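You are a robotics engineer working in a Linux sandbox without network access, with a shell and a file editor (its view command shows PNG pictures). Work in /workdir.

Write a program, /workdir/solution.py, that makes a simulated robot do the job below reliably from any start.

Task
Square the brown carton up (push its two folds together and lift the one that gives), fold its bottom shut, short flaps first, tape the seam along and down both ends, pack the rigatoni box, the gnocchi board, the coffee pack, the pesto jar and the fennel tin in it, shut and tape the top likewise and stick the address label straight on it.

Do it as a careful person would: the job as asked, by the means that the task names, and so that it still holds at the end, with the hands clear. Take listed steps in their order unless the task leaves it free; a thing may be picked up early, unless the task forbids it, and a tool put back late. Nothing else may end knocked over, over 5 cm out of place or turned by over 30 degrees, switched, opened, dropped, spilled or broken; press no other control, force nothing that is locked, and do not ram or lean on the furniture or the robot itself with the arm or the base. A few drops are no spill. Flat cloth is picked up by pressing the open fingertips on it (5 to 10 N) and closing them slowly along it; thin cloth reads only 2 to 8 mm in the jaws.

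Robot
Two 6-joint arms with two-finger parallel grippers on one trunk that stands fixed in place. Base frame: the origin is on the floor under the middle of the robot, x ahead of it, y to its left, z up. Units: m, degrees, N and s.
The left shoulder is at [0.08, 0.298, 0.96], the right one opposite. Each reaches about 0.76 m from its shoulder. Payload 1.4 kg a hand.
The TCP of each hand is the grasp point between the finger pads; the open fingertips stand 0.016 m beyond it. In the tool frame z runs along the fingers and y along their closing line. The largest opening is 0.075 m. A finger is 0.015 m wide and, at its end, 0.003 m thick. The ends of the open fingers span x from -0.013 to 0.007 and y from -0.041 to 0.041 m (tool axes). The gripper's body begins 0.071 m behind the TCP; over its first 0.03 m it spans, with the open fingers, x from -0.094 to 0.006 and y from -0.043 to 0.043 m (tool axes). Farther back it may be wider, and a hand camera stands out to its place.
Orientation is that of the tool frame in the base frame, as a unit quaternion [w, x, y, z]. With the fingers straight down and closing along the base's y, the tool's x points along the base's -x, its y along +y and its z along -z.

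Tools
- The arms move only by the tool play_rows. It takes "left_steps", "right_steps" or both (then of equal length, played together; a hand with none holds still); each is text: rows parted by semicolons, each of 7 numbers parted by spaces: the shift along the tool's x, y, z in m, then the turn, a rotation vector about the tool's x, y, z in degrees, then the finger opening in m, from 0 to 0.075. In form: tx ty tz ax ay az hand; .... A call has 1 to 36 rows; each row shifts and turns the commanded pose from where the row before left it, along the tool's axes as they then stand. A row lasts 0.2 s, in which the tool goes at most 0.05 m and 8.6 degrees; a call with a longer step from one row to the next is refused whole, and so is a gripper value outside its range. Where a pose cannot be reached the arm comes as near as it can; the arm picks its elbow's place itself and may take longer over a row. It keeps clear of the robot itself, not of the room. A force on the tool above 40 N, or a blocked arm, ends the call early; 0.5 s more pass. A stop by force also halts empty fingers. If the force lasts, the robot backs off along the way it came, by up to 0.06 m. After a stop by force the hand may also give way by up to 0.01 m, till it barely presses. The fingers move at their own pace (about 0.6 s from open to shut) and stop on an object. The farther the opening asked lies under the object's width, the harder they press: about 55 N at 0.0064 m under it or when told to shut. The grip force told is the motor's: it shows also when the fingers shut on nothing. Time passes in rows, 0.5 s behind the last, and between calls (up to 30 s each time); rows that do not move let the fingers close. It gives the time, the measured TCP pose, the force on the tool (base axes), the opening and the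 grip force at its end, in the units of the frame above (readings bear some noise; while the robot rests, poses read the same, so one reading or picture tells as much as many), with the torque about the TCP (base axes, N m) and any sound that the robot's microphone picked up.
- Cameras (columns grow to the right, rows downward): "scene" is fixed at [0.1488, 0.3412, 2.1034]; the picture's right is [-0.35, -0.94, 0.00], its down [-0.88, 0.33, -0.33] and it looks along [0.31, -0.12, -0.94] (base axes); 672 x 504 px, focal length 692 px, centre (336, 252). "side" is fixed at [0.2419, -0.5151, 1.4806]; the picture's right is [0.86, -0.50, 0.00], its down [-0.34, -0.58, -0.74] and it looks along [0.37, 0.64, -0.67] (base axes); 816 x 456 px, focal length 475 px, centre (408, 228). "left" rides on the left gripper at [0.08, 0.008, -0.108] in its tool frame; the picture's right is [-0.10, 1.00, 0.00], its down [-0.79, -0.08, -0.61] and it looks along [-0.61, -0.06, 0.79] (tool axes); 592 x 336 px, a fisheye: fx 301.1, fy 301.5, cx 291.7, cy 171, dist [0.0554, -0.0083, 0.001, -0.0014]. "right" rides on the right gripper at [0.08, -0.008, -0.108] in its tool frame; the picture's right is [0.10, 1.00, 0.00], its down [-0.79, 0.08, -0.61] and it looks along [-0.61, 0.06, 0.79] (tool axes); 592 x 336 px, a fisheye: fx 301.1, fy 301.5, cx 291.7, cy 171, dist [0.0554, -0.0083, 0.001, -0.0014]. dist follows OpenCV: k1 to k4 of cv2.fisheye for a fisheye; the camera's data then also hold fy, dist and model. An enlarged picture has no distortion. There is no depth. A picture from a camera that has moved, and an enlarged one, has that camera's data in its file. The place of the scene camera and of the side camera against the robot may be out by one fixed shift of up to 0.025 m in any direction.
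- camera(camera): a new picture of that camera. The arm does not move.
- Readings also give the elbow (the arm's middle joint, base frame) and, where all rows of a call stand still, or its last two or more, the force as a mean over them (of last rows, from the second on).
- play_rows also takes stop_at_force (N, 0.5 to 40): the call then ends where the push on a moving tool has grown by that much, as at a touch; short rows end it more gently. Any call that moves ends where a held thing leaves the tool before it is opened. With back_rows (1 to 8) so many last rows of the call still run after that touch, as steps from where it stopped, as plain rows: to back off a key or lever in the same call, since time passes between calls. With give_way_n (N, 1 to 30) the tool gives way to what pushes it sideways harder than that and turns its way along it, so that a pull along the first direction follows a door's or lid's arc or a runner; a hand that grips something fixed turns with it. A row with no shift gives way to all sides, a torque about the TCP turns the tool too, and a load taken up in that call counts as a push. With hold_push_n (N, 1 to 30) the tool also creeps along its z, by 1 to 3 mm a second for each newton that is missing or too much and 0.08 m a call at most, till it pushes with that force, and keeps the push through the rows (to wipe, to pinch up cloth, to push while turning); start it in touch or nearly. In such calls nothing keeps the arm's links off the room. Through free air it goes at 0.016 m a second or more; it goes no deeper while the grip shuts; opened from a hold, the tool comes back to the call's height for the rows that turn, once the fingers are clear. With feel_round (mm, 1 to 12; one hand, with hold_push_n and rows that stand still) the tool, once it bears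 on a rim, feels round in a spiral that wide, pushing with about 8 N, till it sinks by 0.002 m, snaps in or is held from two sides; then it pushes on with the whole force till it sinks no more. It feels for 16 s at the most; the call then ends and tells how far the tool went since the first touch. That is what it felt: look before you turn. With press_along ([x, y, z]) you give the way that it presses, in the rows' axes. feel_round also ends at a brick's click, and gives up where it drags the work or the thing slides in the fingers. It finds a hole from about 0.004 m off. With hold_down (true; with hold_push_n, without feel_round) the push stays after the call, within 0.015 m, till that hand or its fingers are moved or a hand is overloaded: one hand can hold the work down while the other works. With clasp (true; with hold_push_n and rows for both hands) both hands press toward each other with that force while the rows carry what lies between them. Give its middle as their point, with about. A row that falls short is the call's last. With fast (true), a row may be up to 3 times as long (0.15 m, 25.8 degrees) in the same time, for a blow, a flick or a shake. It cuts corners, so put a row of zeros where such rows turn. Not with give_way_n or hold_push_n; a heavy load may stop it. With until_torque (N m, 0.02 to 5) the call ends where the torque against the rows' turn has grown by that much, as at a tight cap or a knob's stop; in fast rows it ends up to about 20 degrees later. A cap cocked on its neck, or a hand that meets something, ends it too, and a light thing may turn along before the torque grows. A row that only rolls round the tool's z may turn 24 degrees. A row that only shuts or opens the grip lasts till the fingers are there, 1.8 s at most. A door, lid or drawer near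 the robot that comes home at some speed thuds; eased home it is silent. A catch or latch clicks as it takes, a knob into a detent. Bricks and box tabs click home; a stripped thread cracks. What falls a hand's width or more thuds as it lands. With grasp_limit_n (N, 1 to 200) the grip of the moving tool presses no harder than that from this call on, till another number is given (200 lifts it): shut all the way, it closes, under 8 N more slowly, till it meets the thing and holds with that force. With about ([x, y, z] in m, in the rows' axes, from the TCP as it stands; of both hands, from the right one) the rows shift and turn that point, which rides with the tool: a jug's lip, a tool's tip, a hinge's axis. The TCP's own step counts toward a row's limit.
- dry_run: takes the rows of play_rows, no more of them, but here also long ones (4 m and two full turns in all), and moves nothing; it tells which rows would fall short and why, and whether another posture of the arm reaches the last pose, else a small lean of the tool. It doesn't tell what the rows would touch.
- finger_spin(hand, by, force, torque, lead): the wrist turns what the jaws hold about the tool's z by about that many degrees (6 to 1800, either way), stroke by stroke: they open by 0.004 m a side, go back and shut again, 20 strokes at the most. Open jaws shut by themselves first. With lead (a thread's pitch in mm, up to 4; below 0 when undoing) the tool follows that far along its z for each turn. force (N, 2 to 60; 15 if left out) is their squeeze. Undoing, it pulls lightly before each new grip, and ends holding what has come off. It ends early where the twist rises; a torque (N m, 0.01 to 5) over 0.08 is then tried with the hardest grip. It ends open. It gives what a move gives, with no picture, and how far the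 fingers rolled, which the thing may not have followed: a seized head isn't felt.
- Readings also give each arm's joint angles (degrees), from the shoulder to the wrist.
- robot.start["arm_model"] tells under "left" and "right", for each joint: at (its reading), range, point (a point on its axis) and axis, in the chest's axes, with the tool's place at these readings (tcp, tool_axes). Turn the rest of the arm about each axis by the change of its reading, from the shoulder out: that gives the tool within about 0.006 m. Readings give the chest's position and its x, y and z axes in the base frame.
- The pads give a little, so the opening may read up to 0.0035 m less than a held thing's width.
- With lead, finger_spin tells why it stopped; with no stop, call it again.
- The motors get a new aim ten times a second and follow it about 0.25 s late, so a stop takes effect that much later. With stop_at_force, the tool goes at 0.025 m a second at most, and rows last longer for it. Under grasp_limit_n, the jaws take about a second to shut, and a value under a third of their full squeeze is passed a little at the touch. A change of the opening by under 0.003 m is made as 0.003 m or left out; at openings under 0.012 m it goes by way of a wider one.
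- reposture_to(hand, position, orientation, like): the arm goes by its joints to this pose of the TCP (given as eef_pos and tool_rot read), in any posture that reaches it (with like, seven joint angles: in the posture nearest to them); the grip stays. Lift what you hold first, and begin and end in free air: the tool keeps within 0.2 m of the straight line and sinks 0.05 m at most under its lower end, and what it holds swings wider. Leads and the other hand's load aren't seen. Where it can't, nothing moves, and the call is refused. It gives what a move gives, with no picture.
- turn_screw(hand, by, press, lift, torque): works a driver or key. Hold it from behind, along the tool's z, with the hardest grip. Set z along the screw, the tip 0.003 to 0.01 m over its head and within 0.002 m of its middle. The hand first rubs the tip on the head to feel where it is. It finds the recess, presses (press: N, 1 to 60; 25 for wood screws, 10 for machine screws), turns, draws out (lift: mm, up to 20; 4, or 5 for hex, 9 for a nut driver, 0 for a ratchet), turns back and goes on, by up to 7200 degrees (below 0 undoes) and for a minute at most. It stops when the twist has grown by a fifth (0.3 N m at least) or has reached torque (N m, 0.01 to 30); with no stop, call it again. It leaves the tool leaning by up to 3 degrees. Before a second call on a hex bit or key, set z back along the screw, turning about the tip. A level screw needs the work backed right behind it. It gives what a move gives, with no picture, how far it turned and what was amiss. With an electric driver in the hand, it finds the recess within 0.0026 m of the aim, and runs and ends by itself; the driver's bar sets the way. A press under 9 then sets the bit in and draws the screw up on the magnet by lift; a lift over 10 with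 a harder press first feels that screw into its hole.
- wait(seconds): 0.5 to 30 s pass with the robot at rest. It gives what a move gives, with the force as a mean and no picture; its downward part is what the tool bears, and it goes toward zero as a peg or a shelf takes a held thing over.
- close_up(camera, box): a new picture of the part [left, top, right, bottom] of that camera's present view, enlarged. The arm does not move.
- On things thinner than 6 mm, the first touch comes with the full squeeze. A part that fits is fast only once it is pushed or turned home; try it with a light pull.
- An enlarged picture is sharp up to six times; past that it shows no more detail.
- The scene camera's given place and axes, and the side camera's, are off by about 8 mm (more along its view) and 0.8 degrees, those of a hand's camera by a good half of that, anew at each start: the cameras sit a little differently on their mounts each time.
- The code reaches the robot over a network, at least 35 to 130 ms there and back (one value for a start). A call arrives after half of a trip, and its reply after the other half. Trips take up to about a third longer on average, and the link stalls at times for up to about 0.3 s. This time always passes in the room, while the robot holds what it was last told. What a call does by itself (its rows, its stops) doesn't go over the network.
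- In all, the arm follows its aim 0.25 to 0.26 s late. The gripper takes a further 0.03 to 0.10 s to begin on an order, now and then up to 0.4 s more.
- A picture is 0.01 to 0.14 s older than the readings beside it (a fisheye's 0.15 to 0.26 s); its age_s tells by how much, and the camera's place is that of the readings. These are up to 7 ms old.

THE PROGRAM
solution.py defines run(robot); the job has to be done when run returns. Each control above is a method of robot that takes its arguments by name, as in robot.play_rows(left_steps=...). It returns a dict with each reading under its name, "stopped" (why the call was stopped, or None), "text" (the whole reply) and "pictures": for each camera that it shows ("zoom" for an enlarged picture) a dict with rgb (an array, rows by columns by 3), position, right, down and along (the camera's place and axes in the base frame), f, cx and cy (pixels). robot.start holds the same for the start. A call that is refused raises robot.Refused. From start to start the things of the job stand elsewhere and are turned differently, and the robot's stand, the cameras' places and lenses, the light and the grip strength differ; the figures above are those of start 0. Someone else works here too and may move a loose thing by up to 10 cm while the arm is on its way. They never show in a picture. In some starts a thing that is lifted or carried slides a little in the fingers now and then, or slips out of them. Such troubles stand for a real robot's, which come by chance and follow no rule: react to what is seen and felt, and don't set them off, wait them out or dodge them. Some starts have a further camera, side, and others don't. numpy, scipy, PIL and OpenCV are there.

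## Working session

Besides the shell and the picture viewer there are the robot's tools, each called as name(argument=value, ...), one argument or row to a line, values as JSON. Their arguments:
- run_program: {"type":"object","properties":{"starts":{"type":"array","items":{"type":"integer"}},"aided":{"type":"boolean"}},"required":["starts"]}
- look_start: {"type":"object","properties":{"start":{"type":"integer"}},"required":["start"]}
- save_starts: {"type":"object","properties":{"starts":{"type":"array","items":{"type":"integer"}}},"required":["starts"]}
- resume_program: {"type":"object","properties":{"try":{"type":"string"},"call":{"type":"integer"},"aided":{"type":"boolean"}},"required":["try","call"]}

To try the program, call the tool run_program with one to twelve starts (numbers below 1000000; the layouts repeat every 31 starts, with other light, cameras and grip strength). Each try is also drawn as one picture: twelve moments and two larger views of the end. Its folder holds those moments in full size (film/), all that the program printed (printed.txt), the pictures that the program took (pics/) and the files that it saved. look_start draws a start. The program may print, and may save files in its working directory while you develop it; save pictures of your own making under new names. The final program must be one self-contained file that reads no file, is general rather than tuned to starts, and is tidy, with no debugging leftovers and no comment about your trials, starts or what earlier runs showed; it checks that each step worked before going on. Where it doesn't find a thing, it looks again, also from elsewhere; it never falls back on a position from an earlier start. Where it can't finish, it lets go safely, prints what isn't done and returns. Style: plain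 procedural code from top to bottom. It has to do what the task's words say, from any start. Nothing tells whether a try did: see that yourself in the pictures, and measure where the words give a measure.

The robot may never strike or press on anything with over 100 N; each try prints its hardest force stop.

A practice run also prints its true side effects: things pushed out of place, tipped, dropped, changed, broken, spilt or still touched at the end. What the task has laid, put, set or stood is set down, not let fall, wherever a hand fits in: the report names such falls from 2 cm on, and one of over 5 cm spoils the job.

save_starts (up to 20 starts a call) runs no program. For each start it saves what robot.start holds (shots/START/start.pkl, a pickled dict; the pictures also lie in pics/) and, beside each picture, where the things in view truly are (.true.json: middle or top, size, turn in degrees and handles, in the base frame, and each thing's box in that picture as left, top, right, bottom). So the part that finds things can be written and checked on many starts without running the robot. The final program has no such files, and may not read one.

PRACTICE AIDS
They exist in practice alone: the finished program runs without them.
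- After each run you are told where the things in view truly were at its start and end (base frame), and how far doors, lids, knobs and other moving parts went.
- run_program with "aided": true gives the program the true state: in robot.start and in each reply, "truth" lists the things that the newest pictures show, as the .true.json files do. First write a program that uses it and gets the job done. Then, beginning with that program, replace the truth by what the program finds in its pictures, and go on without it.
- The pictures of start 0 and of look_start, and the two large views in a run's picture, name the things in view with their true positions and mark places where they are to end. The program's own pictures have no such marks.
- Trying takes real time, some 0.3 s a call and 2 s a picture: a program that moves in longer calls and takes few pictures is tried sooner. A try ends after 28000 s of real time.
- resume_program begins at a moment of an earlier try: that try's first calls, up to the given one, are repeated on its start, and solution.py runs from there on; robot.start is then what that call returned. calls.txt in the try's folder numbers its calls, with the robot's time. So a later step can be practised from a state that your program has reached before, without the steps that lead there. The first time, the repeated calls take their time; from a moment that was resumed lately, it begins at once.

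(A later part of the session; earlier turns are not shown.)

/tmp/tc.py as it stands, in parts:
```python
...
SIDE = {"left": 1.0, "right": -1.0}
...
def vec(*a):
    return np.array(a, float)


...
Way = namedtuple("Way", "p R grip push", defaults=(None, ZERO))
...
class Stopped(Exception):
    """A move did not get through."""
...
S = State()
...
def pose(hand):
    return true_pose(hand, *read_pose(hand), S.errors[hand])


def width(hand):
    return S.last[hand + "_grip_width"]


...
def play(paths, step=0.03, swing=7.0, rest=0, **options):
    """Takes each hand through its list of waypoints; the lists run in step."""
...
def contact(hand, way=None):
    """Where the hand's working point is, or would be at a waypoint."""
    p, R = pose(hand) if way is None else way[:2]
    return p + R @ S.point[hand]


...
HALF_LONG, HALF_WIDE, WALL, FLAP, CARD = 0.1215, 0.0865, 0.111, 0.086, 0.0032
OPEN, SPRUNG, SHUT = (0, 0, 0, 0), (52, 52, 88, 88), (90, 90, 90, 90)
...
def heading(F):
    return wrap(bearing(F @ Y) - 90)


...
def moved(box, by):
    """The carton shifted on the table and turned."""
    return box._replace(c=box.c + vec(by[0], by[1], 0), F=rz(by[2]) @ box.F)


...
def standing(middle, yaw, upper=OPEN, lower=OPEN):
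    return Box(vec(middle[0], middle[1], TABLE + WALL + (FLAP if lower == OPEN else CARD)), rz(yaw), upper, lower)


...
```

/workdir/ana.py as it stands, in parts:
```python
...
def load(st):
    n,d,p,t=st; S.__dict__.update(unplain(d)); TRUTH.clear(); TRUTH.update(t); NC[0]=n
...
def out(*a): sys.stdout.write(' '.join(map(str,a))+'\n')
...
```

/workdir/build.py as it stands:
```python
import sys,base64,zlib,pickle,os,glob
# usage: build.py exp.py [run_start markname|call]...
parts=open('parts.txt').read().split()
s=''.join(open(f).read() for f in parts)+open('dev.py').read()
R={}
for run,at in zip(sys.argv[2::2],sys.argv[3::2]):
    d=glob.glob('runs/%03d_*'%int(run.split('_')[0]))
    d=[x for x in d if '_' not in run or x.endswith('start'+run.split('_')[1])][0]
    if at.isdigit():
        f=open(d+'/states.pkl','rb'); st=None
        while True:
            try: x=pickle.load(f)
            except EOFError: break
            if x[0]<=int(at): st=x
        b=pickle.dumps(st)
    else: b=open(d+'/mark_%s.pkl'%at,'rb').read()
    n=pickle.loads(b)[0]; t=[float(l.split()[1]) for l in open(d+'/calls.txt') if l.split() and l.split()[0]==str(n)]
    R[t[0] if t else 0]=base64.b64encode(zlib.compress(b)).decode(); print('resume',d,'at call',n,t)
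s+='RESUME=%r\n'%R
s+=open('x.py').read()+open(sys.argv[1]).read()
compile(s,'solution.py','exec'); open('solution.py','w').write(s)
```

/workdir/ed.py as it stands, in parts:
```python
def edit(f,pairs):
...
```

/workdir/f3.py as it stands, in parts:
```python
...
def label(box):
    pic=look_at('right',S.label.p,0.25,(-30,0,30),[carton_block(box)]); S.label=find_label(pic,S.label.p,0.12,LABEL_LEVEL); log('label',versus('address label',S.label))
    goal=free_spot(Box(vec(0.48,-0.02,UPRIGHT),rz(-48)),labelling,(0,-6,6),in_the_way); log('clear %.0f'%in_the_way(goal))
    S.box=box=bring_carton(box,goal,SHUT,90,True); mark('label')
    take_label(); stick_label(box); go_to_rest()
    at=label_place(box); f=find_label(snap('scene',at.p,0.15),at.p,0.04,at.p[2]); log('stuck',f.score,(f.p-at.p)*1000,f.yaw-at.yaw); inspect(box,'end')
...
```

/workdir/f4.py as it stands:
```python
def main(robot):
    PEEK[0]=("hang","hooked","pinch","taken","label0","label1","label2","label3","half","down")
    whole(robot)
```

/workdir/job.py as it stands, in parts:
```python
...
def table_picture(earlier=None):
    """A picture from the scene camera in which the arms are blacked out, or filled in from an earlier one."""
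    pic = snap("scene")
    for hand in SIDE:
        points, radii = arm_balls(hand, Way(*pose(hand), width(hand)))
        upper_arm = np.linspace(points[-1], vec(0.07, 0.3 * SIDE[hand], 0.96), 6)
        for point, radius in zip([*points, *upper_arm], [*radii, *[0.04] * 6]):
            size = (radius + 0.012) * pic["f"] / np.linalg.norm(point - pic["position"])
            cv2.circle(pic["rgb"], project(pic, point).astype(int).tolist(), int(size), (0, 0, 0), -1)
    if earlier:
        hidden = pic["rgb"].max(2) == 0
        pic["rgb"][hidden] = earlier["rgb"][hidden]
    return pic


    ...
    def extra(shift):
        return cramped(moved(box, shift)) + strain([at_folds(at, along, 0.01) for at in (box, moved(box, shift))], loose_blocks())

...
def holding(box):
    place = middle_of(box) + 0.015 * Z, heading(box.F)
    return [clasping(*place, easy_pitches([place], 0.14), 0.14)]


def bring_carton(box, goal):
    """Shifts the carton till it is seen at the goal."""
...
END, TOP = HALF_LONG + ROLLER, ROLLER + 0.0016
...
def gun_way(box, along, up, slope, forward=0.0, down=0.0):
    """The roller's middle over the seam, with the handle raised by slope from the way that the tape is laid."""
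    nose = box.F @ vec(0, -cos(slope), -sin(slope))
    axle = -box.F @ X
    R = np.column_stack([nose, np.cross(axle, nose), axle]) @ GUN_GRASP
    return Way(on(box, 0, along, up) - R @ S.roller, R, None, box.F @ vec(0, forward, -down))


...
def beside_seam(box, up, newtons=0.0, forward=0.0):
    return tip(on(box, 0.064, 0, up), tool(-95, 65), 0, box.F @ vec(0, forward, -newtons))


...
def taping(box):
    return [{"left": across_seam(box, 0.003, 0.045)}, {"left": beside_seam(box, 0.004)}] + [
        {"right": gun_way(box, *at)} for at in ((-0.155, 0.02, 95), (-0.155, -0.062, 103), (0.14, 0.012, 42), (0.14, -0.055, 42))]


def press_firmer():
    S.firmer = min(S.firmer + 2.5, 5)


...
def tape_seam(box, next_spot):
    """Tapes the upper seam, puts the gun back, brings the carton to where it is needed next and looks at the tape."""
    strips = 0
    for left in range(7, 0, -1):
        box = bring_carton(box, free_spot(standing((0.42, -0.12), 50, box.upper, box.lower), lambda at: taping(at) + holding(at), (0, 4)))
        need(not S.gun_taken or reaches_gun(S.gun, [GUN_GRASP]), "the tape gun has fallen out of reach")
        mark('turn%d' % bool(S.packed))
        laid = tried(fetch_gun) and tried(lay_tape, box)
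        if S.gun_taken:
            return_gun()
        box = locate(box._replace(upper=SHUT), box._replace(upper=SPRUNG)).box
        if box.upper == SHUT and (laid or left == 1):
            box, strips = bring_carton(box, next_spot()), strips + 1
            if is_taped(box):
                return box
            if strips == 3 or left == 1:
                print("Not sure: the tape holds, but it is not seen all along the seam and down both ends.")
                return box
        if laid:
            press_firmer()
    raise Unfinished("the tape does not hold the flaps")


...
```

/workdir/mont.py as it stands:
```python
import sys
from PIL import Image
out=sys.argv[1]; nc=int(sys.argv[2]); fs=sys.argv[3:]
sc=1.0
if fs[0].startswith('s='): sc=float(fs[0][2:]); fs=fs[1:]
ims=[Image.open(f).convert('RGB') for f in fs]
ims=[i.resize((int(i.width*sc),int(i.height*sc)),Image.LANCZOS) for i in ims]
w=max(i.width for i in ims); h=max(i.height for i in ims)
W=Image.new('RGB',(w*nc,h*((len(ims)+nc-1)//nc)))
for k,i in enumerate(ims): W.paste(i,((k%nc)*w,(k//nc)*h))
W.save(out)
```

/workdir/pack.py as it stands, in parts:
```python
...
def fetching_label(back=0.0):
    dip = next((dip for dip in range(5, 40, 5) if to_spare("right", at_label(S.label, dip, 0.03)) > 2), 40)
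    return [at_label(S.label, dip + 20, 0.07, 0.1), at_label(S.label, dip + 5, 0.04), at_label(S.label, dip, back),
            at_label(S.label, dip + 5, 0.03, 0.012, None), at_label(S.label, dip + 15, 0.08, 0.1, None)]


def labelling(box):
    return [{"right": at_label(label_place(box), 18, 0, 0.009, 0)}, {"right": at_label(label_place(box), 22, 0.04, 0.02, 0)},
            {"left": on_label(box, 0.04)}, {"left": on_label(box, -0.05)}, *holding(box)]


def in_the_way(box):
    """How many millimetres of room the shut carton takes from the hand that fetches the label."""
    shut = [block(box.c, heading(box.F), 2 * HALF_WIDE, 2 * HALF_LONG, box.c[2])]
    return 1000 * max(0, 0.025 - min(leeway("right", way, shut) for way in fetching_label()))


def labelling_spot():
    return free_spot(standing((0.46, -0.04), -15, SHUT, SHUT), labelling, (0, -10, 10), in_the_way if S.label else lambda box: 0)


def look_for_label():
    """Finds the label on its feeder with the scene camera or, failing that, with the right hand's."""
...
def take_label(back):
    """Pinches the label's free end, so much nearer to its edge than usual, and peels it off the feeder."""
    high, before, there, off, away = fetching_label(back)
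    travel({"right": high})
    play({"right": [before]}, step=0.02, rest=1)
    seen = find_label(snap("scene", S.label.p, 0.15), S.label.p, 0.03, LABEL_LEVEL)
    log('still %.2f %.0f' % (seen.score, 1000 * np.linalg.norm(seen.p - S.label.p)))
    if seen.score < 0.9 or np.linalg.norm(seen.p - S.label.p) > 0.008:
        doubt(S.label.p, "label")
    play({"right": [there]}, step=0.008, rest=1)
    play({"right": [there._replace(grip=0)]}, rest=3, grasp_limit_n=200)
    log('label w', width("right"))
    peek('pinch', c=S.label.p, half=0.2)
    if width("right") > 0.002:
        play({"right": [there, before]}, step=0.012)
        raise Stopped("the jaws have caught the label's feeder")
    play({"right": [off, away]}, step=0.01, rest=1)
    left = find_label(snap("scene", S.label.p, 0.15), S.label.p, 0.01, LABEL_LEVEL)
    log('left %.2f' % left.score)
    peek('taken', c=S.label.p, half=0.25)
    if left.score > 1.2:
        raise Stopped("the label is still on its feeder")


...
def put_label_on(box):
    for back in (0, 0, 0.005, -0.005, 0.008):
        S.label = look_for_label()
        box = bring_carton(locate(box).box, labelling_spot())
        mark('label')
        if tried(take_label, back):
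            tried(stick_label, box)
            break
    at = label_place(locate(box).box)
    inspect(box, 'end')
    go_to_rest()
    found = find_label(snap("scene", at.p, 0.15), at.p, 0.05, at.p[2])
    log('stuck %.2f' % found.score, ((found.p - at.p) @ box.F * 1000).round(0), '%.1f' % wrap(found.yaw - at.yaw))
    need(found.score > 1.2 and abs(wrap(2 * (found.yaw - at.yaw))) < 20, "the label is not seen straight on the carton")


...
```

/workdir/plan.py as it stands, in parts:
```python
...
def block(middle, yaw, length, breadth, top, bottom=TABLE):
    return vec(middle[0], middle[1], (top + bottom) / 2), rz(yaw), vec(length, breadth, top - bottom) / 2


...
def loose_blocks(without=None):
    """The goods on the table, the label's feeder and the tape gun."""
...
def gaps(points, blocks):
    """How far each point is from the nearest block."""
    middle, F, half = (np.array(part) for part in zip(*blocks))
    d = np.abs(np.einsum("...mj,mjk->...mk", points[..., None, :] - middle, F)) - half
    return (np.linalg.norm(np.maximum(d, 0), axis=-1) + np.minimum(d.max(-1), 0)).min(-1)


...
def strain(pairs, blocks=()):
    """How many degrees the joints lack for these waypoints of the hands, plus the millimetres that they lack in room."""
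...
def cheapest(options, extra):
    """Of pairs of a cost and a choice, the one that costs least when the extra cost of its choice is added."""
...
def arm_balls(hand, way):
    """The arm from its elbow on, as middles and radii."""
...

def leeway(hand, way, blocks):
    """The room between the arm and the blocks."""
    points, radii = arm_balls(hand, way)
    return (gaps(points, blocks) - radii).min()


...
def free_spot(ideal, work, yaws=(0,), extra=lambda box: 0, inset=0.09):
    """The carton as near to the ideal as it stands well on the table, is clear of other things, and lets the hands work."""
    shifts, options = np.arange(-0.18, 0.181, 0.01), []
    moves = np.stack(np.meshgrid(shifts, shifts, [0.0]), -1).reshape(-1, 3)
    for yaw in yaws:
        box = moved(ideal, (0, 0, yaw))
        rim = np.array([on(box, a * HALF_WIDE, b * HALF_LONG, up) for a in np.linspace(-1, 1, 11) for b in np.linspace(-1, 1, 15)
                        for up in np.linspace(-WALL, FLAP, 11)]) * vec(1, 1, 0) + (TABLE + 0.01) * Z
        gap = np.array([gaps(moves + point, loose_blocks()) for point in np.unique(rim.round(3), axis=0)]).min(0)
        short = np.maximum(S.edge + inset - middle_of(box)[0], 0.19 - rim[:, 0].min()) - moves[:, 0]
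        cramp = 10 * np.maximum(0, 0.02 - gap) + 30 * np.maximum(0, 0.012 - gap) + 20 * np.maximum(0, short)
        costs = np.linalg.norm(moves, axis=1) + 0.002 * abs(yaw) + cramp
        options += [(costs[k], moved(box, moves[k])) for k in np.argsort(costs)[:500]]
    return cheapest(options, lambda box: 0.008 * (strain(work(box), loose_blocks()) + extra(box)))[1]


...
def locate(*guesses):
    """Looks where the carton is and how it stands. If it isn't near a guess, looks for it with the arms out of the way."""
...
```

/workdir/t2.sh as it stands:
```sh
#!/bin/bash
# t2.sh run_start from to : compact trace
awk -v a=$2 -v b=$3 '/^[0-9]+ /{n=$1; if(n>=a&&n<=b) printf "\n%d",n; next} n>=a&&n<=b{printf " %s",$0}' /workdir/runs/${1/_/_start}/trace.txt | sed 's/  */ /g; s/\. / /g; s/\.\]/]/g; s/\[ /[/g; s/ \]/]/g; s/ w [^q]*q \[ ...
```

```bash
cd /workdir; export OMP_NUM_THREADS=1 OPENBLAS_NUM_THREADS=1; cat ed.py; cat > e.py <<'E'
from ed import edit
edit('plan.py',[
('''def leeway(hand, way, blocks):''','''def whole_arm(hand, way):
    """The same with the upper arm."""
    points, radii = arm_balls(hand, way)
    return np.vstack([points, np.linspace(points[-1], vec(0.07, 0.3 * SIDE[hand], 0.96), 7)[1:]]), np.r_[radii, [0.04] * 6]


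def between_arms(left, right):
    (a, thick_a), (b, thick_b) = whole_arm("left", left), whole_arm("right", right)
    return (np.linalg.norm(a[:, None] - b, axis=2) - thick_a[:, None] - thick_b).min()


def leeway(hand, way, blocks):'''),
('''        options += [(costs[k], moved(box, moves[k])) for k in np.argsort(costs)[:500]]
    return cheapest(options, lambda box: 0.008 * (strain(work(box), loose_blocks()) + extra(box)))[1]
''','''        costs += [0.008 * extra(moved(box, move)) for move in moves]
        options += [(costs[k], moved(box, moves[k])) for k in np.argsort(costs)[:500]]
    return cheapest(options, lambda box: 0.008 * strain(work(box), loose_blocks()))[1]
'''),
])
edit('job.py',[
('''        points, radii = arm_balls(hand, Way(*pose(hand), width(hand)))
        upper_arm = np.linspace(points[-1], vec(0.07, 0.3 * SIDE[hand], 0.96), 6)
        for point, radius in zip([*points, *upper_arm], [*radii, *[0.04] * 6]):
''','''        for point, radius in zip(*whole_arm(hand, Way(*pose(hand), width(hand)))):
'''),
('''def press_firmer():''','''def crowding(box):
    """How many millimetres of room the arms lack between them where the tape is cut."""
    return 1000 * max(0, 0.06 - between_arms(beside_seam(box, 0.004), gun_way(box, END + 0.05, 0.05, 50)))


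def taping_spot(box):
    return free_spot(standing((0.42, -0.12), 50, box.upper, box.lower), lambda at: taping(at) + holding(at), (0, 4), crowding)


def press_firmer():'''),
('''bring_carton(box, free_spot(standing((0.42, -0.12), 50, box.upper, box.lower), lambda at: taping(at) + holding(at), (0, 4)))''','''bring_carton(box, taping_spot(box))'''),
])
edit('pack.py',[
('''def in_the_way(box):
    """How many millimetres of room the shut carton takes from the hand that fetches the label."""
    shut = [block(box.c, heading(box.F), 2 * HALF_WIDE, 2 * HALF_LONG, box.c[2])]
    return 1000 * max(0, 0.025 - min(leeway("right", way, shut) for way in fetching_label()))


def labelling_spot():
    return free_spot(standing((0.46, -0.04), -15, SHUT, SHUT), labelling, (0, -10, 10), in_the_way if S.label else lambda box: 0)
''','''def labelling_spot(room=0.04):
    """A place where the label can be stuck on, and which leaves so much room to the arm that fetches it."""
    arm = [arm_balls("right", way) for way in (fetching_label() if S.label else ())]

    def in_the_way(box):
        shut = [block(box.c, heading(box.F), 2 * HALF_WIDE, 2 * HALF_LONG, box.c[2])]
        return 1000 * max([0, *(room - (gaps(points, shut) - radii).min() for points, radii in arm)])

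    return free_spot(standing((0.46, -0.04), -15, SHUT, SHUT), labelling, (0, -10, 10), in_the_way)
'''),
('''    play({"right": [there]}, step=0.008, rest=1)
''','''    play({"right": [there]}, step=0.008, rest=1)
    if contact("right")[2] > S.label.p[2] + 0.015:
        raise Stopped("the fingers do not get down to the label")
'''),
('''    for back in (0, 0, 0.005, -0.005, 0.008):
        S.label = look_for_label()
        box = bring_carton(locate(box).box, labelling_spot())
''','''    for back, room in ((0, 0.04), (0, 0.055), (0.005, 0.07), (-0.005, 0.07), (0.008, 0.07)):
        S.label = look_for_label()
        box = bring_carton(locate(box).box, labelling_spot(room))
'''),
])
E
python3 e.py; cat > a1.py <<'E'
exec(open('ana.py').read())
import glob,time
for d in sorted(glob.glob('runs/07[45]_*'))[int(sys.argv[1])::2]:
    try: load(pickle.load(open(d+'/mark_s7.pkl','rb')))
    except Exception: continue
    f=lambda b:'%.0f,%.0f/%.0f'%(b.c[0]*100,b.c[1]*100,heading(b.F))
    t=time.time(); a=taping_spot(S.box); t1=time.time(); o=[]
    for room in (0.025,0.04,0.055,0.07):
        b=labelling_spot(room); o.append(f(b)+'(%.0f)'%strain(labelling(b),loose_blocks()))
    out(d[-3:],f(a),'%.0f'%crowding(a),*o,'%.1f %.1f'%(t1-t,(time.time()-t1)/4))
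E
python3 a1.py 0 > o0.txt & python3 a1.py 1 > o1.txt; wait; cat o0.txt o1.txt
```

```text
def edit(f,pairs):
    s=open(f).read()
    for a,b in pairs:
        if isinstance(a,tuple):
            i=s.index(a[0]); j=s.index(a[1],i) if a[1] else len(s); s=s[:i]+b+s[j:]
        else:
            assert s.count(a)==1,(f,a,s.count(a)); s=s.replace(a,b)
    open(f,'w').write(s)
101 45,-12/50 0 46,-4/-15(0) 46,-4/-15(0) 46,-4/-15(0) 46,-4/-15(0) 1.8 0.8
103 45,-9/50 0 45,7/-15(0) 45,9/-15(0) 44,10/-15(0) 44,12/-15(0) 2.3 0.8
105 46,-12/50 0 46,1/-15(0) 46,2/-15(0) 46,4/-15(0) 45,5/-15(0) 2.1 0.8
t96 45,-11/50 0 41,12/-15(0) 41,14/-15(0) 41,14/-15(0) 41,14/-15(0) 2.2 0.8
t98 45,-12/50 0 46,-4/-15(0) 46,-4/-15(0) 46,-4/-15(0) 46,-4/-15(0) 1.9 0.8
106 45,-12/50 0 45,-3/-15(0) 44,-2/-15(0) 44,-3/-25(0) 42,0/-15(0) 2.2 0.7
108 46,-12/50 0 46,-1/-15(0) 48,0/-15(0) 46,2/-15(0) 48,3/-15(0) 1.6 0.7
111 45,-11/50 0 46,-4/-15(0) 46,-4/-15(0) 46,-2/-15(0) 47,-1/-15(0) 2.9 0.7
113 46,-11/50 0 46,-4/-15(0) 46,-4/-15(0) 46,-4/-15(0) 46,-4/-15(0) 1.7 0.6
115 45,-12/50 0 48,11/-15(0) 47,13/-15(0) 38,14/-15(0) 36,14/-15(0) 1.7 0.6
124 45,-12/50 0 42,0/-15(0) 42,1/-25(0) 42,4/-25(0) 42,10/-15(0) 1.6 0.6
102 45,-11/50 0 46,-4/-15(0) 47,-3/-15(0) 46,-1/-15(0) 48,0/-15(0) 2.0 0.8
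104 45,-12/50 0 37,0/-15(0) 50,8/-15(0) 45,10/-15(0) 50,11/-15(0) 2.0 0.8
t95 45,-10/50 0 46,-4/-15(0) 46,-4/-15(0) 45,-3/-15(0) 44,-2/-15(0) 2.5 0.8
t97 45,-12/50 0 45,-2/-15(0) 46,0/-15(0) 44,1/-15(0) 46,3/-15(0) 1.8 0.8
t99 45,-12/50 0 45,-3/-15(0) 45,-4/-25(0) 42,-2/-15(0) 40,-4/-15(0) 2.1 0.8
107 46,-9/50 0 46,-4/-15(0) 46,-3/-15(0) 46,-1/-15(0) 46,0/-15(0) 1.7 0.7
110 45,-12/50 0 46,-4/-15(0) 46,-4/-15(0) 46,-4/-15(0) 46,-3/-15(0) 1.5 0.7
112 44,-13/50 0 46,-4/-15(0) 46,-4/-15(0) 46,-4/-15(0) 46,-4/-15(0) 4.0 0.6
114 46,-12/50 0 46,-3/-15(0) 46,-2/-15(0) 47,-1/-15(0) 46,1/-15(0) 1.6 0.6
116 46,-12/50 0 46,-4/-15(0) 46,-4/-15(0) 46,-4/-15(0) 46,-4/-15(0) 1.7 0.6
125 46,-12/50 0 45,-4/-15(0) 45,-4/-25(0) 44,-3/-25(0) 43,-1/-25(0) 1.3 0.6
```

```bash
cd /workdir; export OMP_NUM_THREADS=1 OPENBLAS_NUM_THREADS=1; grep -a -B3 -A3 'limit at' runs/075_start114/log.txt | cut -c1-160; (python3 dry.py f4.py 0 2 4 6 8 10 12 14 18 20 22 24 26 28 30 > o0.txt 2>&1 &  sleep 3; python3 dry.py f4.py 1 3 5 7 9 11 13 15 17 19 21 23 25 27 29 > o1.txt 2>&1; wait); cat o0.txt o1.txt | cut -c1-260
```

```text
r rig 1.3/1/2
in [4. 4. 0.]
l cof 1.7/-0/-1
!! 302 stopped in row 8 (left hand): the force on the tool passed its limit at 41 N (the readings are from after the 
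303:STOP 
PRINT 303 Stopped: stopped in row 8 (left hand): the force on the tool passed its limit at 41 N (the readings are from after the stop); the commanded pose is no
l gno 1.6/-2/-0
r gno 1.2/-1/0
in [-1.  1. -2.]
0 41,-3/0 41,-2/0 41,-4/0 44,-4/0 42,-4/0 42,-12/50 45,-8/0 44,-7/0 43,-17/0 42,-6/0 45,-11/50 41,2/-15 | r:tried 23/0 r:sight_ro 16/0 l:cut_tape 16/0 l:tried 16/0 70 42 [-0.1  0.   0. ] 0 low 0 sight 0.90 [-0.  0.] end [ 0.  0. -0.] sight 0.90 [-0.  0.] end [
2 46,-9/13 45,-9/13 45,-7/13 42,-4/0 42,-12/50 45,-8/0 44,-7/0 43,-17/0 42,-6/0 46,-12/50 46,-4/-15 | r:break_cr 22/0 r:tried 23/0 r:sight_ro 16/0 l:cut_tape 16/0 l:tried 16/0 74 31 [-0.02  0.04  0.  ] 0 low 0 sight 0.90 [-0.  0.] end [ 0.  0. -0.] sight 0.90 
4 36,0/0 36,1/0 36,-4/0 44,-7/0 42,-4/0 42,-12/50 44,-8/0 44,-7/0 43,-15/0 42,-6/0 45,-11/50 45,0/-15 | r:tried 23/0 l:cut_tape 16/0 l:tried 16/0 36 29 [-0.02  0.02  4.  ] 0 cof 18 cof 15 cof 14 low 0 sight 0.90 [-0.  0.] end [ 0.  0. -0.] sight 0.90 [-0.  0.]
6 44,-20/-12 44,-19/-12 44,-21/-12 43,-10/0 42,-12/50 45,-10/0 44,-10/0 43,-17/0 42,-6/0 46,-12/50 44,-3/-15 | r:lean_far 23/0 r:fold_lon 22/0 r:tried 23/0 r:sight_ro 18/0 l:cut_tape 16/0 l:tried 16/0 61 29 [ 0.   -0.02 12.  ] 0 low 0 sight 0.90 [-0.  0.] end 
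8 39,-14/0 39,-13/0 39,-18/0 42,-7/0 42,-12/50 44,-8/0 44,-7/0 43,-17/0 42,-6/0 46,-12/50 46,-4/-15 | r:tried 23/0 l:cut_tape 16/0 l:tried 16/0 47 33 [-0.02  0.04  0.  ] 0 pes 8 low 0 sight 0.90 [-0.  0.] end [ 0.  0. -0.] sight 0.90 [-0.  0.] end [ 0. -0. -0.
10 45,-1/0 45,-0/0 45,-6/0 42,-4/0 42,-12/50 45,-8/0 44,-7/0 43,-16/0 42,-6/0 45,-11/50 37,5/-15 | r:tried 23/0 l:cut_tape 16/0 l:tried 16/0 73 40 [-0.04  0.02  0.  ] 0 low 0 sight 0.90 [-0.  0.] end [ 0.  0. -0.] sight 0.90 [-0.  0.] end [ 0. -0. -0.] 
12 43,-14/6 43,-14/6 43,-10/6 42,-4/0 42,-12/50 45,-8/0 44,-7/0 43,-17/0 42,-6/0 46,-12/50 46,2/-15 | r:tried 23/0 r:sight_ro 16/0 l:cut_tape 16/0 l:tried 16/0 47 30 [0.   0.04 0.  ] 0 pes 6 low 0 sight 0.90 [-0.  0.] end [ 0.  0. -0.] sight 0.90 [-0.  0.] end
14 46,-5/0 46,-4/0 46,-5/0 49,-5/0 46,-4/0 46,-10/50 46,-8/0 46,-7/0 46,-18/0 46,-6/0 46,-12/50 46,-2/-15 | r:tried 16/0 r:fetch_gu 15/0 r:sight_ro 17/0 l:cut_tape 20/0 r:lay_gun_ 14/0 l:tried 20/0 l:hand_ove 17/0 42 27 [-0.02  0.   -6.  ] 0 low 0 sight 0.90 [
18 36,-5/0 36,-4/0 36,-12/0 44,-7/0 42,-6/0 42,-12/50 45,-8/0 44,-7/0 43,-17/0 42,-6/0 45,-11/50 46,-3/-15 | r:tried 23/0 l:cut_tape 16/0 l:tried 16/0 70 38 [0.   0.08 0.  ] 0.05 pes 24 low 0 sight 0.90 [-0.  0.] end [ 0.  0. -0.] sight 0.90 [-0.  0.] end [ 0.
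20 38,-11/3 38,-10/3 38,-13/3 42,-4/0 42,-12/50 45,-8/0 44,-7/0 43,-17/0 42,-6/0 46,-12/50 46,-4/-15 | r:tried 23/0 l:cut_tape 16/0 l:tried 16/0 47 40 [-0.02  0.04  0.  ] 0 gno 21 low 0 sight 0.90 [-0.  0.] end [ 0.  0. -0.] sight 0.90 [-0.  0.] end [ 0. -0. -
22 44,-1/20 45,-4/20 42,-4/0 42,-12/50 45,-8/0 44,-7/0 43,-15/0 42,-6/0 45,-11/50 46,14/-15 | r:break_cr 20/0 r:tried 23/0 r:swing_wa 21/0 l:cut_tape 16/0 l:tried 16/0 r:take_lab 16/0  low 0 sight 0.90 [-0.  0.] end [ 0.  0. -0.] sight 0.90 [-0.  0.] end [ 0. 
24 37,-5/-5 37,-4/-5 36,-10/-5 42,-9/0 42,-4/0 40,-11/50 45,-6/0 44,-7/0 39,-17/0 42,-6/0 44,-7/50 46,-4/-15 |  98 57 [ 0.04  0.06 -0.  ] 0.05 low 0 sight 0.90 [-0.  0.] end [ 0.  0. -0.] sight 0.90 [-0.  0.] end [ 0. -0. -0.] 
26 36,-16/8 36,-16/8 36,-16/8 44,-11/0 36,-5/0 42,-12/50 46,-11/0 44,-11/0 43,-17/0 42,-6/0 46,-12/50 45,-1/-15 | r:tried 23/0 l:cut_tape 16/0 l:tried 16/0 55 45 [-0.02  0.06 -8.  ] 0.1 low 0 sight 0.90 [-0.  0.] end [ 0.  0. -0.] sight 0.90 [-0.  0.] end [ 0.
28 41,-4/28 42,-4/28 44,-7/0 42,-4/0 42,-12/50 45,-8/0 44,-7/0 43,-17/0 42,-6/0 45,-11/50 39,-2/-15 | r:break_cr 23/0 r:move 15/0 r:tried 25/0 r:swing_wa 25/0 l:cut_tape 16/0 l:tried 16/0 rig 4 low 0 sight 0.90 [-0.  0.] end [ 0.  0. -0.] sight 0.90 [-0.  0.] 
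30 45,-2/-18 45,-1/-18 44,-4/-18 44,-7/0 42,-4/0 40,-10/50 44,-8/0 44,-7/0 43,-17/0 42,-6/0 45,-4/54 49,4/-15 | l:break_cr 14/0 l:tried 20/0 l:swing_wa 18/0 l:cut_tape 20/0 105 53 [-0.02  0.02 18.  ] 0 fen 4 pes 96 pes 30 low 0 sight 0.90 [-0.  0.] end [ 0.  0
1 43,-13/1 43,-12/1 43,-20/1 43,-12/0 42,-12/50 43,-12/0 43,-12/0 43,-17/0 42,-6/0 46,-12/50 43,-2/-15 | r:lean_far 31/0 r:fold_lon 24/0 r:tried 24/0 r:sight_ro 17/0 l:cut_tape 16/0 l:tried 16/0 99 77 [-0.08  0.08 -1.  ] -0.1 low 0 sight 0.90 [-0.  0.] end [ 0
3 46,-10/-10 46,-9/-10 46,-10/-10 44,-4/0 42,-4/0 42,-12/50 45,-8/0 44,-7/0 43,-17/0 42,-6/0 46,-11/50 42,14/-15 | r:tried 23/0 r:sight_ro 17/0 l:cut_tape 16/0 l:tried 16/0 r:take_lab 18/0 r:stick_la 14/0 29 26 [-0.02  0.   -0.  ] 0 low 0 sight 0.90 [-0.  0.] 
5 42,-12/9 43,-13/9 42,-4/0 42,-12/50 45,-8/0 44,-7/0 43,-17/0 42,-6/0 46,-12/50 46,-4/-15 | r:tried 23/0 l:cut_tape 16/0 l:tried 16/0  low 0 sight 0.90 [-0.  0.] end [ 0.  0. -0.] sight 0.90 [-0.  0.] end [ 0. -0. -0.] 
7 41,-14/0 41,-13/0 41,-14/0 42,-4/0 42,-12/50 45,-8/0 44,-7/0 43,-17/0 42,-6/0 46,-12/50 46,-2/-15 | r:tried 23/0 l:cut_tape 16/0 l:tried 16/0 45 35 [ 0.    0.06 11.  ] 0 cof 59 low 0 sight 0.90 [-0.  0.] end [ 0.  0. -0.] sight 0.90 [-0.  0.] end [ 0. -0. -0
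9 39,-9/0 39,-8/0 39,-4/0 42,-4/0 42,-12/50 45,-8/0 44,-7/0 43,-17/0 42,-6/0 45,-12/50 46,-2/-15 | r:tried 23/0 l:cut_tape 16/0 l:tried 16/0 47 33 [-0.02  0.04  0.  ] 0 low 0 sight 0.90 [-0.  0.] end [ 0.  0. -0.] sight 0.90 [-0.  0.] end [ 0. -0. -0.] 
11 44,1/0 44,2/0 44,-4/0 42,-4/0 42,-12/50 45,-8/0 44,-7/0 43,-16/0 42,-6/0 45,-11/50 36,1/-15 | r:tried 23/0 l:cut_tape 16/0 l:tried 16/0 r:shift_ca 17/0 47 31 [-0.02  0.04  0.  ] 0 gno 20 low 0 sight 0.90 [-0.  0.] end [ 0.  0. -0.] sight 0.90 [-0.  0.] end 
13 47,-7/11 47,-6/11 47,-8/11 43,-4/0 42,-12/50 45,-8/0 44,-7/0 43,-17/0 42,-6/0 46,-12/50 45,-2/-15 | r:break_cr 20/0 r:tried 23/0 r:sight_ro 17/0 l:cut_tape 16/0 l:tried 16/0 73 31 [-0.02  0.04  0.  ] 0 low 0 sight 0.90 [-0.  0.] end [ 0.  0. -0.] sight 0.90
15 43,-18/-9 44,-17/-9 44,-15/-9 42,-4/0 42,-12/50 45,-8/0 44,-7/0 43,-17/0 42,-6/0 46,-12/50 44,1/-15 | r:tried 23/0 r:sight_ro 17/0 l:cut_tape 16/0 l:tried 16/0 45 28 [-0.02 -0.02 -0.  ] 0 low 0 sight 0.90 [-0.  0.] end [ 0.  0. -0.] sight 0.90 [-0.  0.] end
17 48,-12/0 48,-11/0 48,-14/0 42,-4/0 42,-12/50 45,-8/0 44,-7/0 43,-17/0 42,-6/0 46,-12/50 46,-4/-15 | r:tried 23/0 r:sight_ro 16/0 l:cut_tape 16/0 l:tried 16/0 47 35 [0.02 0.06 0.  ] 0 cof 9 low 0 sight 0.90 [-0.  0.] end [ 0.  0. -0.] sight 0.90 [-0.  0.] en
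19 39,-15/0 39,-14/0 39,-13/0 42,-4/0 42,-12/50 45,-8/0 44,-7/0 42,-17/0 42,-6/0 45,-11/50 46,-4/-15 | r:tried 23/0 l:cut_tape 16/0 l:tried 16/0 54 34 [ 0.    0.04 -2.  ] 0 low 0 sight 0.90 [-0.  0.] end [ 0.  0. -0.] sight 0.90 [-0.  0.] end [ 0. -0. -0.] 
21 44,-9/3 44,-9/3 44,-12/3 42,-4/0 42,-12/50 45,-8/0 44,-7/0 43,-17/0 42,-6/0 46,-12/50 46,-1/-15 | r:tried 23/0 r:sight_ro 15/0 l:cut_tape 16/0 l:tried 16/0 47 32 [0.   0.04 0.  ] 0 low 0 sight 0.90 [-0.  0.] end [ 0.  0. -0.] sight 0.90 [-0.  0.] end [ 0. -
23 42,-10/17 42,-10/17 41,-9/17 44,-7/0 42,-4/0 42,-12/50 45,-8/0 44,-7/0 43,-17/0 42,-6/0 46,-12/50 46,-4/-15 | r:break_cr 25/0 r:tried 25/0 l:cut_tape 16/0 l:tried 16/0 65 31 [0.   0.02 0.  ] 0 low 0 sight 0.90 [-0.  0.] end [ 0.  0. -0.] sight 0.90 [-0.  0.
25 47,-5/14 47,-5/14 47,-4/14 42,-4/0 42,-12/50 45,-8/0 44,-7/0 43,-17/0 42,-6/0 46,-10/50 46,-4/-15 | r:break_cr 20/0 r:tried 23/0 r:sight_ro 16/0 l:cut_tape 16/0 l:tried 16/0 83 32 [-0.02  0.04  0.  ] 0 low 0 sight 0.90 [-0.  0.] end [ 0.  0. -0.] sight 0.90
27 38,-8/0 38,-7/0 38,-8/0 42,-4/0 42,-12/50 45,-8/0 44,-7/0 43,-17/0 42,-6/0 45,-11/50 45,9/-15 | r:tried 23/0 l:cut_tape 16/0 l:tried 16/0 55 39 [-0.08 -0.02 -6.  ] 0 low 0 sight 0.90 [-0.  0.] end [ 0.  0. -0.] sight 0.90 [-0.  0.] end [ 0. -0. -0.] 
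29 38,-13/0 38,-12/0 38,-14/0 42,-4/0 42,-12/50 45,-8/0 44,-7/0 43,-17/0 42,-6/0 46,-12/50 46,3/-15 | r:tried 23/0 l:cut_tape 16/0 l:tried 16/0 45 31 [-0.02  0.04  1.  ] 0 low 0 sight 0.90 [-0.  0.] end [ 0.  0. -0.] sight 0.90 [-0.  0.] end [ 0. -0. -0.] 
```

```bash
cd /workdir; export OMP_NUM_THREADS=1 OPENBLAS_NUM_THREADS=1; ./t2.sh 075_114 296 306 220; ls runs/075_start114/*STOP*.png; python3 mont.py v/m.png 5 s=0.42 runs/075_start114/p302_STOP.png runs/075_start1{06,07,08,10,11,13,14,16,24,25}/end_s.png
```

```text
296 r [.176 -.284 .99] e [1 -1 -1] ff [0 0 0] F [1 0 2]
299 l [.484 .193 .905] e [-1 1 -1] ff [0 0 0] F [-8 3 -2]
300 l [.484 .193 .817] e [1 1 0] ff [0 0 0] F [-6 2 1]
302 l [.492 .209 .749] e [-3 -8 29] ff [0 0 0] F [1 0 8] !! stopped in row 8 (left hand): the force on the tool passed its limit at 41 N (the readings are from after the stop); the commanded pose is now the measured one 
305 l [.49 .201 .778] e [0 0 1] ff [0 0 0] F [-5 1 4]
306 l [.49 .201 .945] e [0 0 -4] ff [0 0 0] F [6 -1 3]
runs/075_start114/p302_STOP.png
```

View /workdir/v/m.png

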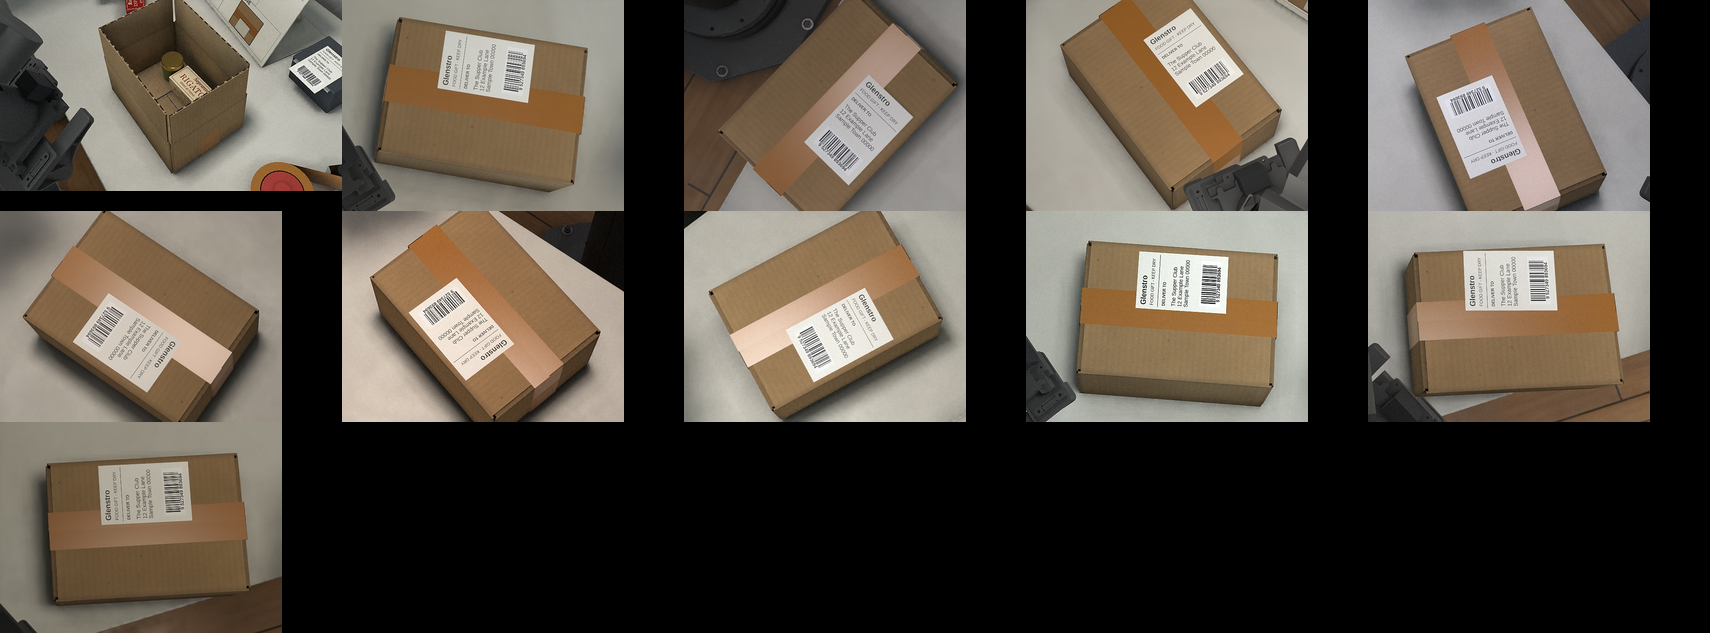

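```bash
cd /workdir; python3 build.py f4.py; mkdir -p bak11; cp kin.py mot.py see.py plan.py job.py pack.py bak11/
```

```text
(no output)
```

run_program(
  starts=[117,118,119,120,121,122,123,127,131,134,143,146],
)

```text
start 117: the program ran to its end; ended at 1228 s after 669 calls; force stops 1, the hardest at 46 N; side effects: none; picture: runs/076_start117/film.png
truly, at the start (base frame, m): brown carton middle [0.336, -0.022, 0.742], turned -95.0 degrees; rigatoni box middle [0.288, 0.162, 0.761], turned 180.0 degrees; brown carton inside top [0.286, -0.018, 0.828], turned -95.0 degrees; gnocchi board middle [0.227, 0.324, 0.748], turned 111.0 degrees; coffee pack middle [0.508, 0.192, 0.76], turned -92.0 degrees; pesto jar middle [0.487, 0.321, 0.766], turned 31.0 degrees; fennel tin middle [0.337, 0.309, 0.76], turned -9.0 degrees; address label middle [0.566, -0.269, 0.815], turned -75.0 degrees; brown carton left bottom flap middle [0.244, 0.021, 0.749], turned to 0.0 degrees (shut 90.0, open 0.0); brown carton front bottom flap middle [0.237, -0.013, 0.742], turned to 0.0 degrees (shut 90.0, open 0.0); brown carton left wall middle [0.339, 0.013, 0.749], turned to 2.0 degrees (shut 90.0, open 0.0); brown carton back bottom flap middle [0.222, -0.182, 0.752], turned to 0.0 degrees (shut 90.0, open 0.0); brown carton back wall middle [0.32, -0.191, 0.752], turned to 178.0 degrees (shut 90.0, open 0.0); brown carton left top flap middle [0.433, 0.004, 0.749], turned to 0.0 degrees (shut 90.0, open 0.0); brown carton front top flap middle [0.434, -0.031, 0.742], turned to 0.0 degrees (shut 90.0, open 0.0); brown carton right wall middle [0.317, -0.227, 0.745], turned to 2.0 degrees (shut 90.0, open 0.0)
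truly, at the end (base frame, m): brown carton middle [0.537, -0.053, 0.797], turned -105.0 degrees; rigatoni box middle [0.498, -0.068, 0.768], turned 72.0 degrees; brown carton inside top [0.453, -0.031, 0.748], turned -105.0 degrees; gnocchi board middle [0.428, -0.051, 0.755], turned -103.0 degrees; coffee pack middle [0.425, -0.052, 0.783], turned -102.0 degrees; pesto jar middle [0.446, 0.04, 0.774], turned -1.0 degrees; fennel tin middle [0.511, 0.022, 0.767], turned 10.0 degrees; address label middle [0.493, -0.039, 0.855], turned -15.0 degrees; red tape gun middle [0.345, -0.395, 0.769], turned 24.0 degrees; brown carton right top flap middle [0.433, -0.107, 0.849], turned to 89.9 degrees (shut 90.0, open 0.0); brown carton right wall middle [0.423, -0.149, 0.797], turned to 89.7 degrees (shut 90.0, open 0.0); brown carton back top flap middle [0.411, -0.021, 0.853], turned to 90.2 degrees (shut 90.0, open 0.0); brown carton back wall middle [0.369, -0.01, 0.797], turned to 90.3 degrees (shut 90.0, open 0.0); brown carton left top flap middle [0.473, 0.045, 0.849], turned to 89.9 degrees (shut 90.0, open 0.0); brown carton left wall middle [0.484, 0.087, 0.797], turned to 89.7 degrees (shut 90.0, open 0.0); brown carton front top flap middle [0.496, -0.042, 0.853], turned to 90.2 degrees (shut 90.0, open 0.0)
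truly, parts that move: brown carton left bottom flap turns from 90 (shut) to 0 (open) degrees: 0 at the start, 0 to 113.8 on the way, 89.7 at the end; brown carton front bottom flap turns from 90 (shut) to 0 (open) degrees: 0 at the start, 0 to 90.3 on the way, 90 at the end; brown carton left wall turns from 90 (shut) to 0 (open) degrees: 2 at the start, 2 to 135 on the way, 89.7 at the end; brown carton back bottom flap turns from 90 (shut) to 0 (open) degrees: 0 at the start, 0 to 90.3 on the way, 90 at the end; brown carton back wall turns from 90 (shut) to 0 (open) degrees: 178 at the start, 45 to 178 on the way, 90.3 at the end; brown carton left top flap turns from 90 (shut) to 0 (open) degrees: 0 at the start, -0.1 to 114.2 on the way, 89.9 at the end; brown carton front top flap turns from 90 (shut) to 0 (open) degrees: 0 at the start, -9.7 to 90.3 on the way, 90.2 at the end; brown carton right wall turns from 90 (shut) to 0 (open) degrees: 2 at the start, 2 to 135 on the way, 89.7 at the end
Stopped: stopped in row 6 (left hand): the force on the tool passed its limit at 46 N (the readings are from after the stop); the commanded pose is now the measured one
Stopped: stopped in row 4 (right hand): the held thing left the tool; the commanded pose is now the measured one

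start 118: the program ran to its end; ended at 1128 s after 609 calls; force stops 0; side effects: none; picture: runs/076_start118/film.png
truly, at the start (base frame, m): brown carton middle [0.469, -0.008, 0.742], turned -76.0 degrees; rigatoni box middle [0.406, 0.342, 0.761], turned 80.0 degrees; brown carton inside top [0.421, -0.02, 0.828], turned -76.0 degrees; gnocchi board middle [0.588, 0.366, 0.748], turned -26.0 degrees; coffee pack middle [0.719, -0.004, 0.76], turned -43.0 degrees; pesto jar middle [0.738, 0.326, 0.766], turned -153.0 degrees; fennel tin middle [0.692, 0.145, 0.76], turned 159.0 degrees; address label middle [0.793, -0.253, 0.815], turned -65.0 degrees; brown carton right bottom flap middle [0.425, -0.23, 0.745], turned to -0.0 degrees (shut 90.0, open 0.0); brown carton left bottom flap middle [0.369, 0.004, 0.749], turned to 0.0 degrees (shut 90.0, open 0.0); red tape gun middle [0.539, -0.466, 0.769], turned 10.0 degrees; brown carton back bottom flap middle [0.413, -0.196, 0.752], turned to 0.0 degrees (shut 90.0, open 0.0); brown carton left wall middle [0.461, 0.026, 0.749], turned to 2.0 degrees (shut 90.0, open 0.0); brown carton front bottom flap middle [0.373, -0.031, 0.742], turned to 0.0 degrees (shut 90.0, open 0.0); brown carton left top flap middle [0.553, 0.049, 0.749], turned to 0.0 degrees (shut 90.0, open 0.0); brown carton right wall middle [0.518, -0.207, 0.745], turned to 2.0 degrees (shut 90.0, open 0.0)
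truly, at the end (base frame, m): brown carton middle [0.538, -0.058, 0.797], turned -103.0 degrees; rigatoni box middle [0.496, -0.074, 0.768], turned -104.0 degrees; brown carton inside top [0.453, -0.039, 0.748], turned -103.0 degrees; gnocchi board middle [0.425, -0.059, 0.755], turned -103.0 degrees; coffee pack middle [0.427, -0.056, 0.783], turned -103.0 degrees; pesto jar middle [0.446, 0.033, 0.774], turned -122.0 degrees; fennel tin middle [0.512, 0.017, 0.767], turned -154.0 degrees; address label middle [0.489, -0.044, 0.855], turned -12.0 degrees; brown carton right top flap middle [0.436, -0.116, 0.849], turned to 89.9 degrees (shut 90.0, open 0.0); brown carton right wall middle [0.427, -0.158, 0.797], turned to 89.8 degrees (shut 90.0, open 0.0); brown carton back top flap middle [0.411, -0.03, 0.853], turned to 90.2 degrees (shut 90.0, open 0.0); brown carton back wall middle [0.368, -0.02, 0.797], turned to 90.2 degrees (shut 90.0, open 0.0); brown carton right bottom flap middle [0.436, -0.116, 0.745], turned to 89.7 degrees (shut 90.0, open 0.0); brown carton left top flap middle [0.47, 0.038, 0.849], turned to 89.9 degrees (shut 90.0, open 0.0); brown carton left wall middle [0.479, 0.08, 0.797], turned to 89.8 degrees (shut 90.0, open 0.0); brown carton front top flap middle [0.496, -0.048, 0.853], turned to 90.2 degrees (shut 90.0, open 0.0)
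truly, parts that move: brown carton right bottom flap turns from 90 (shut) to 0 (open) degrees: -0 at the start, -0 to 121.9 on the way, 89.7 at the end; brown carton left bottom flap turns from 90 (shut) to 0 (open) degrees: 0 at the start, 0 to 115.5 on the way, 89.7 at the end; brown carton back bottom flap turns from 90 (shut) to 0 (open) degrees: 0 at the start, -4 to 90.3 on the way, 90 at the end; brown carton left wall turns from 90 (shut) to 0 (open) degrees: 2 at the start, 2 to 135 on the way, 89.8 at the end; brown carton front bottom flap turns from 90 (shut) to 0 (open) degrees: 0 at the start, -3.5 to 90.3 on the way, 90 at the end; brown carton left top flap turns from 90 (shut) to 0 (open) degrees: 0 at the start, 0 to 112.2 on the way, 89.9 at the end; brown carton right wall turns from 90 (shut) to 0 (open) degrees: 2 at the start, 2 to 135 on the way, 89.8 at the end; brown carton back wall turns from 90 (shut) to 0 (open) degrees: 178 at the start, 45 to 178 on the way, 90.2 at the end
Stopped: the pesto jar is not where it was seen

start 119: the program ran to its end; ended at 293 s after 136 calls; force stops 0; side effects: none; picture: runs/076_start119/film.png
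truly, at the start (base frame, m): brown carton middle [0.356, -0.133, 0.742], turned -74.0 degrees; rigatoni box middle [0.506, 0.095, 0.761], turned 82.0 degrees; brown carton inside top [0.309, -0.147, 0.828], turned -74.0 degrees; gnocchi board middle [0.457, 0.339, 0.748], turned 0.0 degrees; coffee pack middle [0.462, 0.222, 0.76], turned -164.0 degrees; pesto jar middle [0.365, 0.134, 0.766], turned -124.0 degrees; fennel tin middle [0.348, 0.237, 0.76], turned -154.0 degrees; address label middle [0.698, -0.339, 0.815], turned -104.0 degrees; brown carton left bottom flap middle [0.255, -0.126, 0.749], turned to 0.0 degrees (shut 90.0, open 0.0); brown carton left wall middle [0.347, -0.099, 0.749], turned to 2.0 degrees (shut 90.0, open 0.0); brown carton front bottom flap middle [0.262, -0.16, 0.742], turned to 0.0 degrees (shut 90.0, open 0.0); brown carton left top flap middle [0.438, -0.072, 0.749], turned to 0.0 degrees (shut 90.0, open 0.0); brown carton front top flap middle [0.451, -0.105, 0.742], turned to 0.0 degrees (shut 90.0, open 0.0); brown carton back bottom flap middle [0.309, -0.323, 0.752], turned to 0.0 degrees (shut 90.0, open 0.0); brown carton back wall middle [0.404, -0.296, 0.752], turned to 178.0 degrees (shut 90.0, open 0.0); brown carton right bottom flap middle [0.323, -0.356, 0.745], turned to -0.0 degrees (shut 90.0, open 0.0)
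truly, at the end (base frame, m): brown carton middle [0.391, -0.104, 0.881], turned -85.0 degrees; rigatoni box middle [0.506, 0.098, 0.761], turned 81.0 degrees; brown carton inside top [0.477, -0.096, 0.931], turned -85.0 degrees; gnocchi board middle [0.457, 0.339, 0.748], turned 0.0 degrees; coffee pack middle [0.462, 0.222, 0.76], turned -164.0 degrees; pesto jar middle [0.365, 0.134, 0.766], turned -124.0 degrees; fennel tin middle [0.348, 0.237, 0.76], turned -154.0 degrees; address label middle [0.698, -0.339, 0.815], turned -104.0 degrees; brown carton front bottom flap middle [0.391, -0.104, 0.98], turned to 0.1 degrees (shut 90.0, open 0.0); brown carton right bottom flap middle [0.486, -0.241, 0.976], turned to -0.0 degrees (shut 90.0, open 0.0); brown carton right wall middle [0.486, -0.241, 0.881], turned to 74.1 degrees (shut 90.0, open 0.0); brown carton front top flap middle [0.392, -0.104, 0.783], turned to 1.2 degrees (shut 90.0, open 0.0); brown carton right top flap middle [0.486, -0.241, 0.787], turned to -0.1 degrees (shut 90.0, open 0.0); brown carton left bottom flap middle [0.466, 0.002, 0.976], turned to 0.0 degrees (shut 90.0, open 0.0); brown carton left wall middle [0.466, 0.002, 0.881], turned to 74.1 degrees (shut 90.0, open 0.0); brown carton back bottom flap middle [0.562, -0.135, 0.98], turned to -0.0 degrees (shut 90.0, open 0.0)
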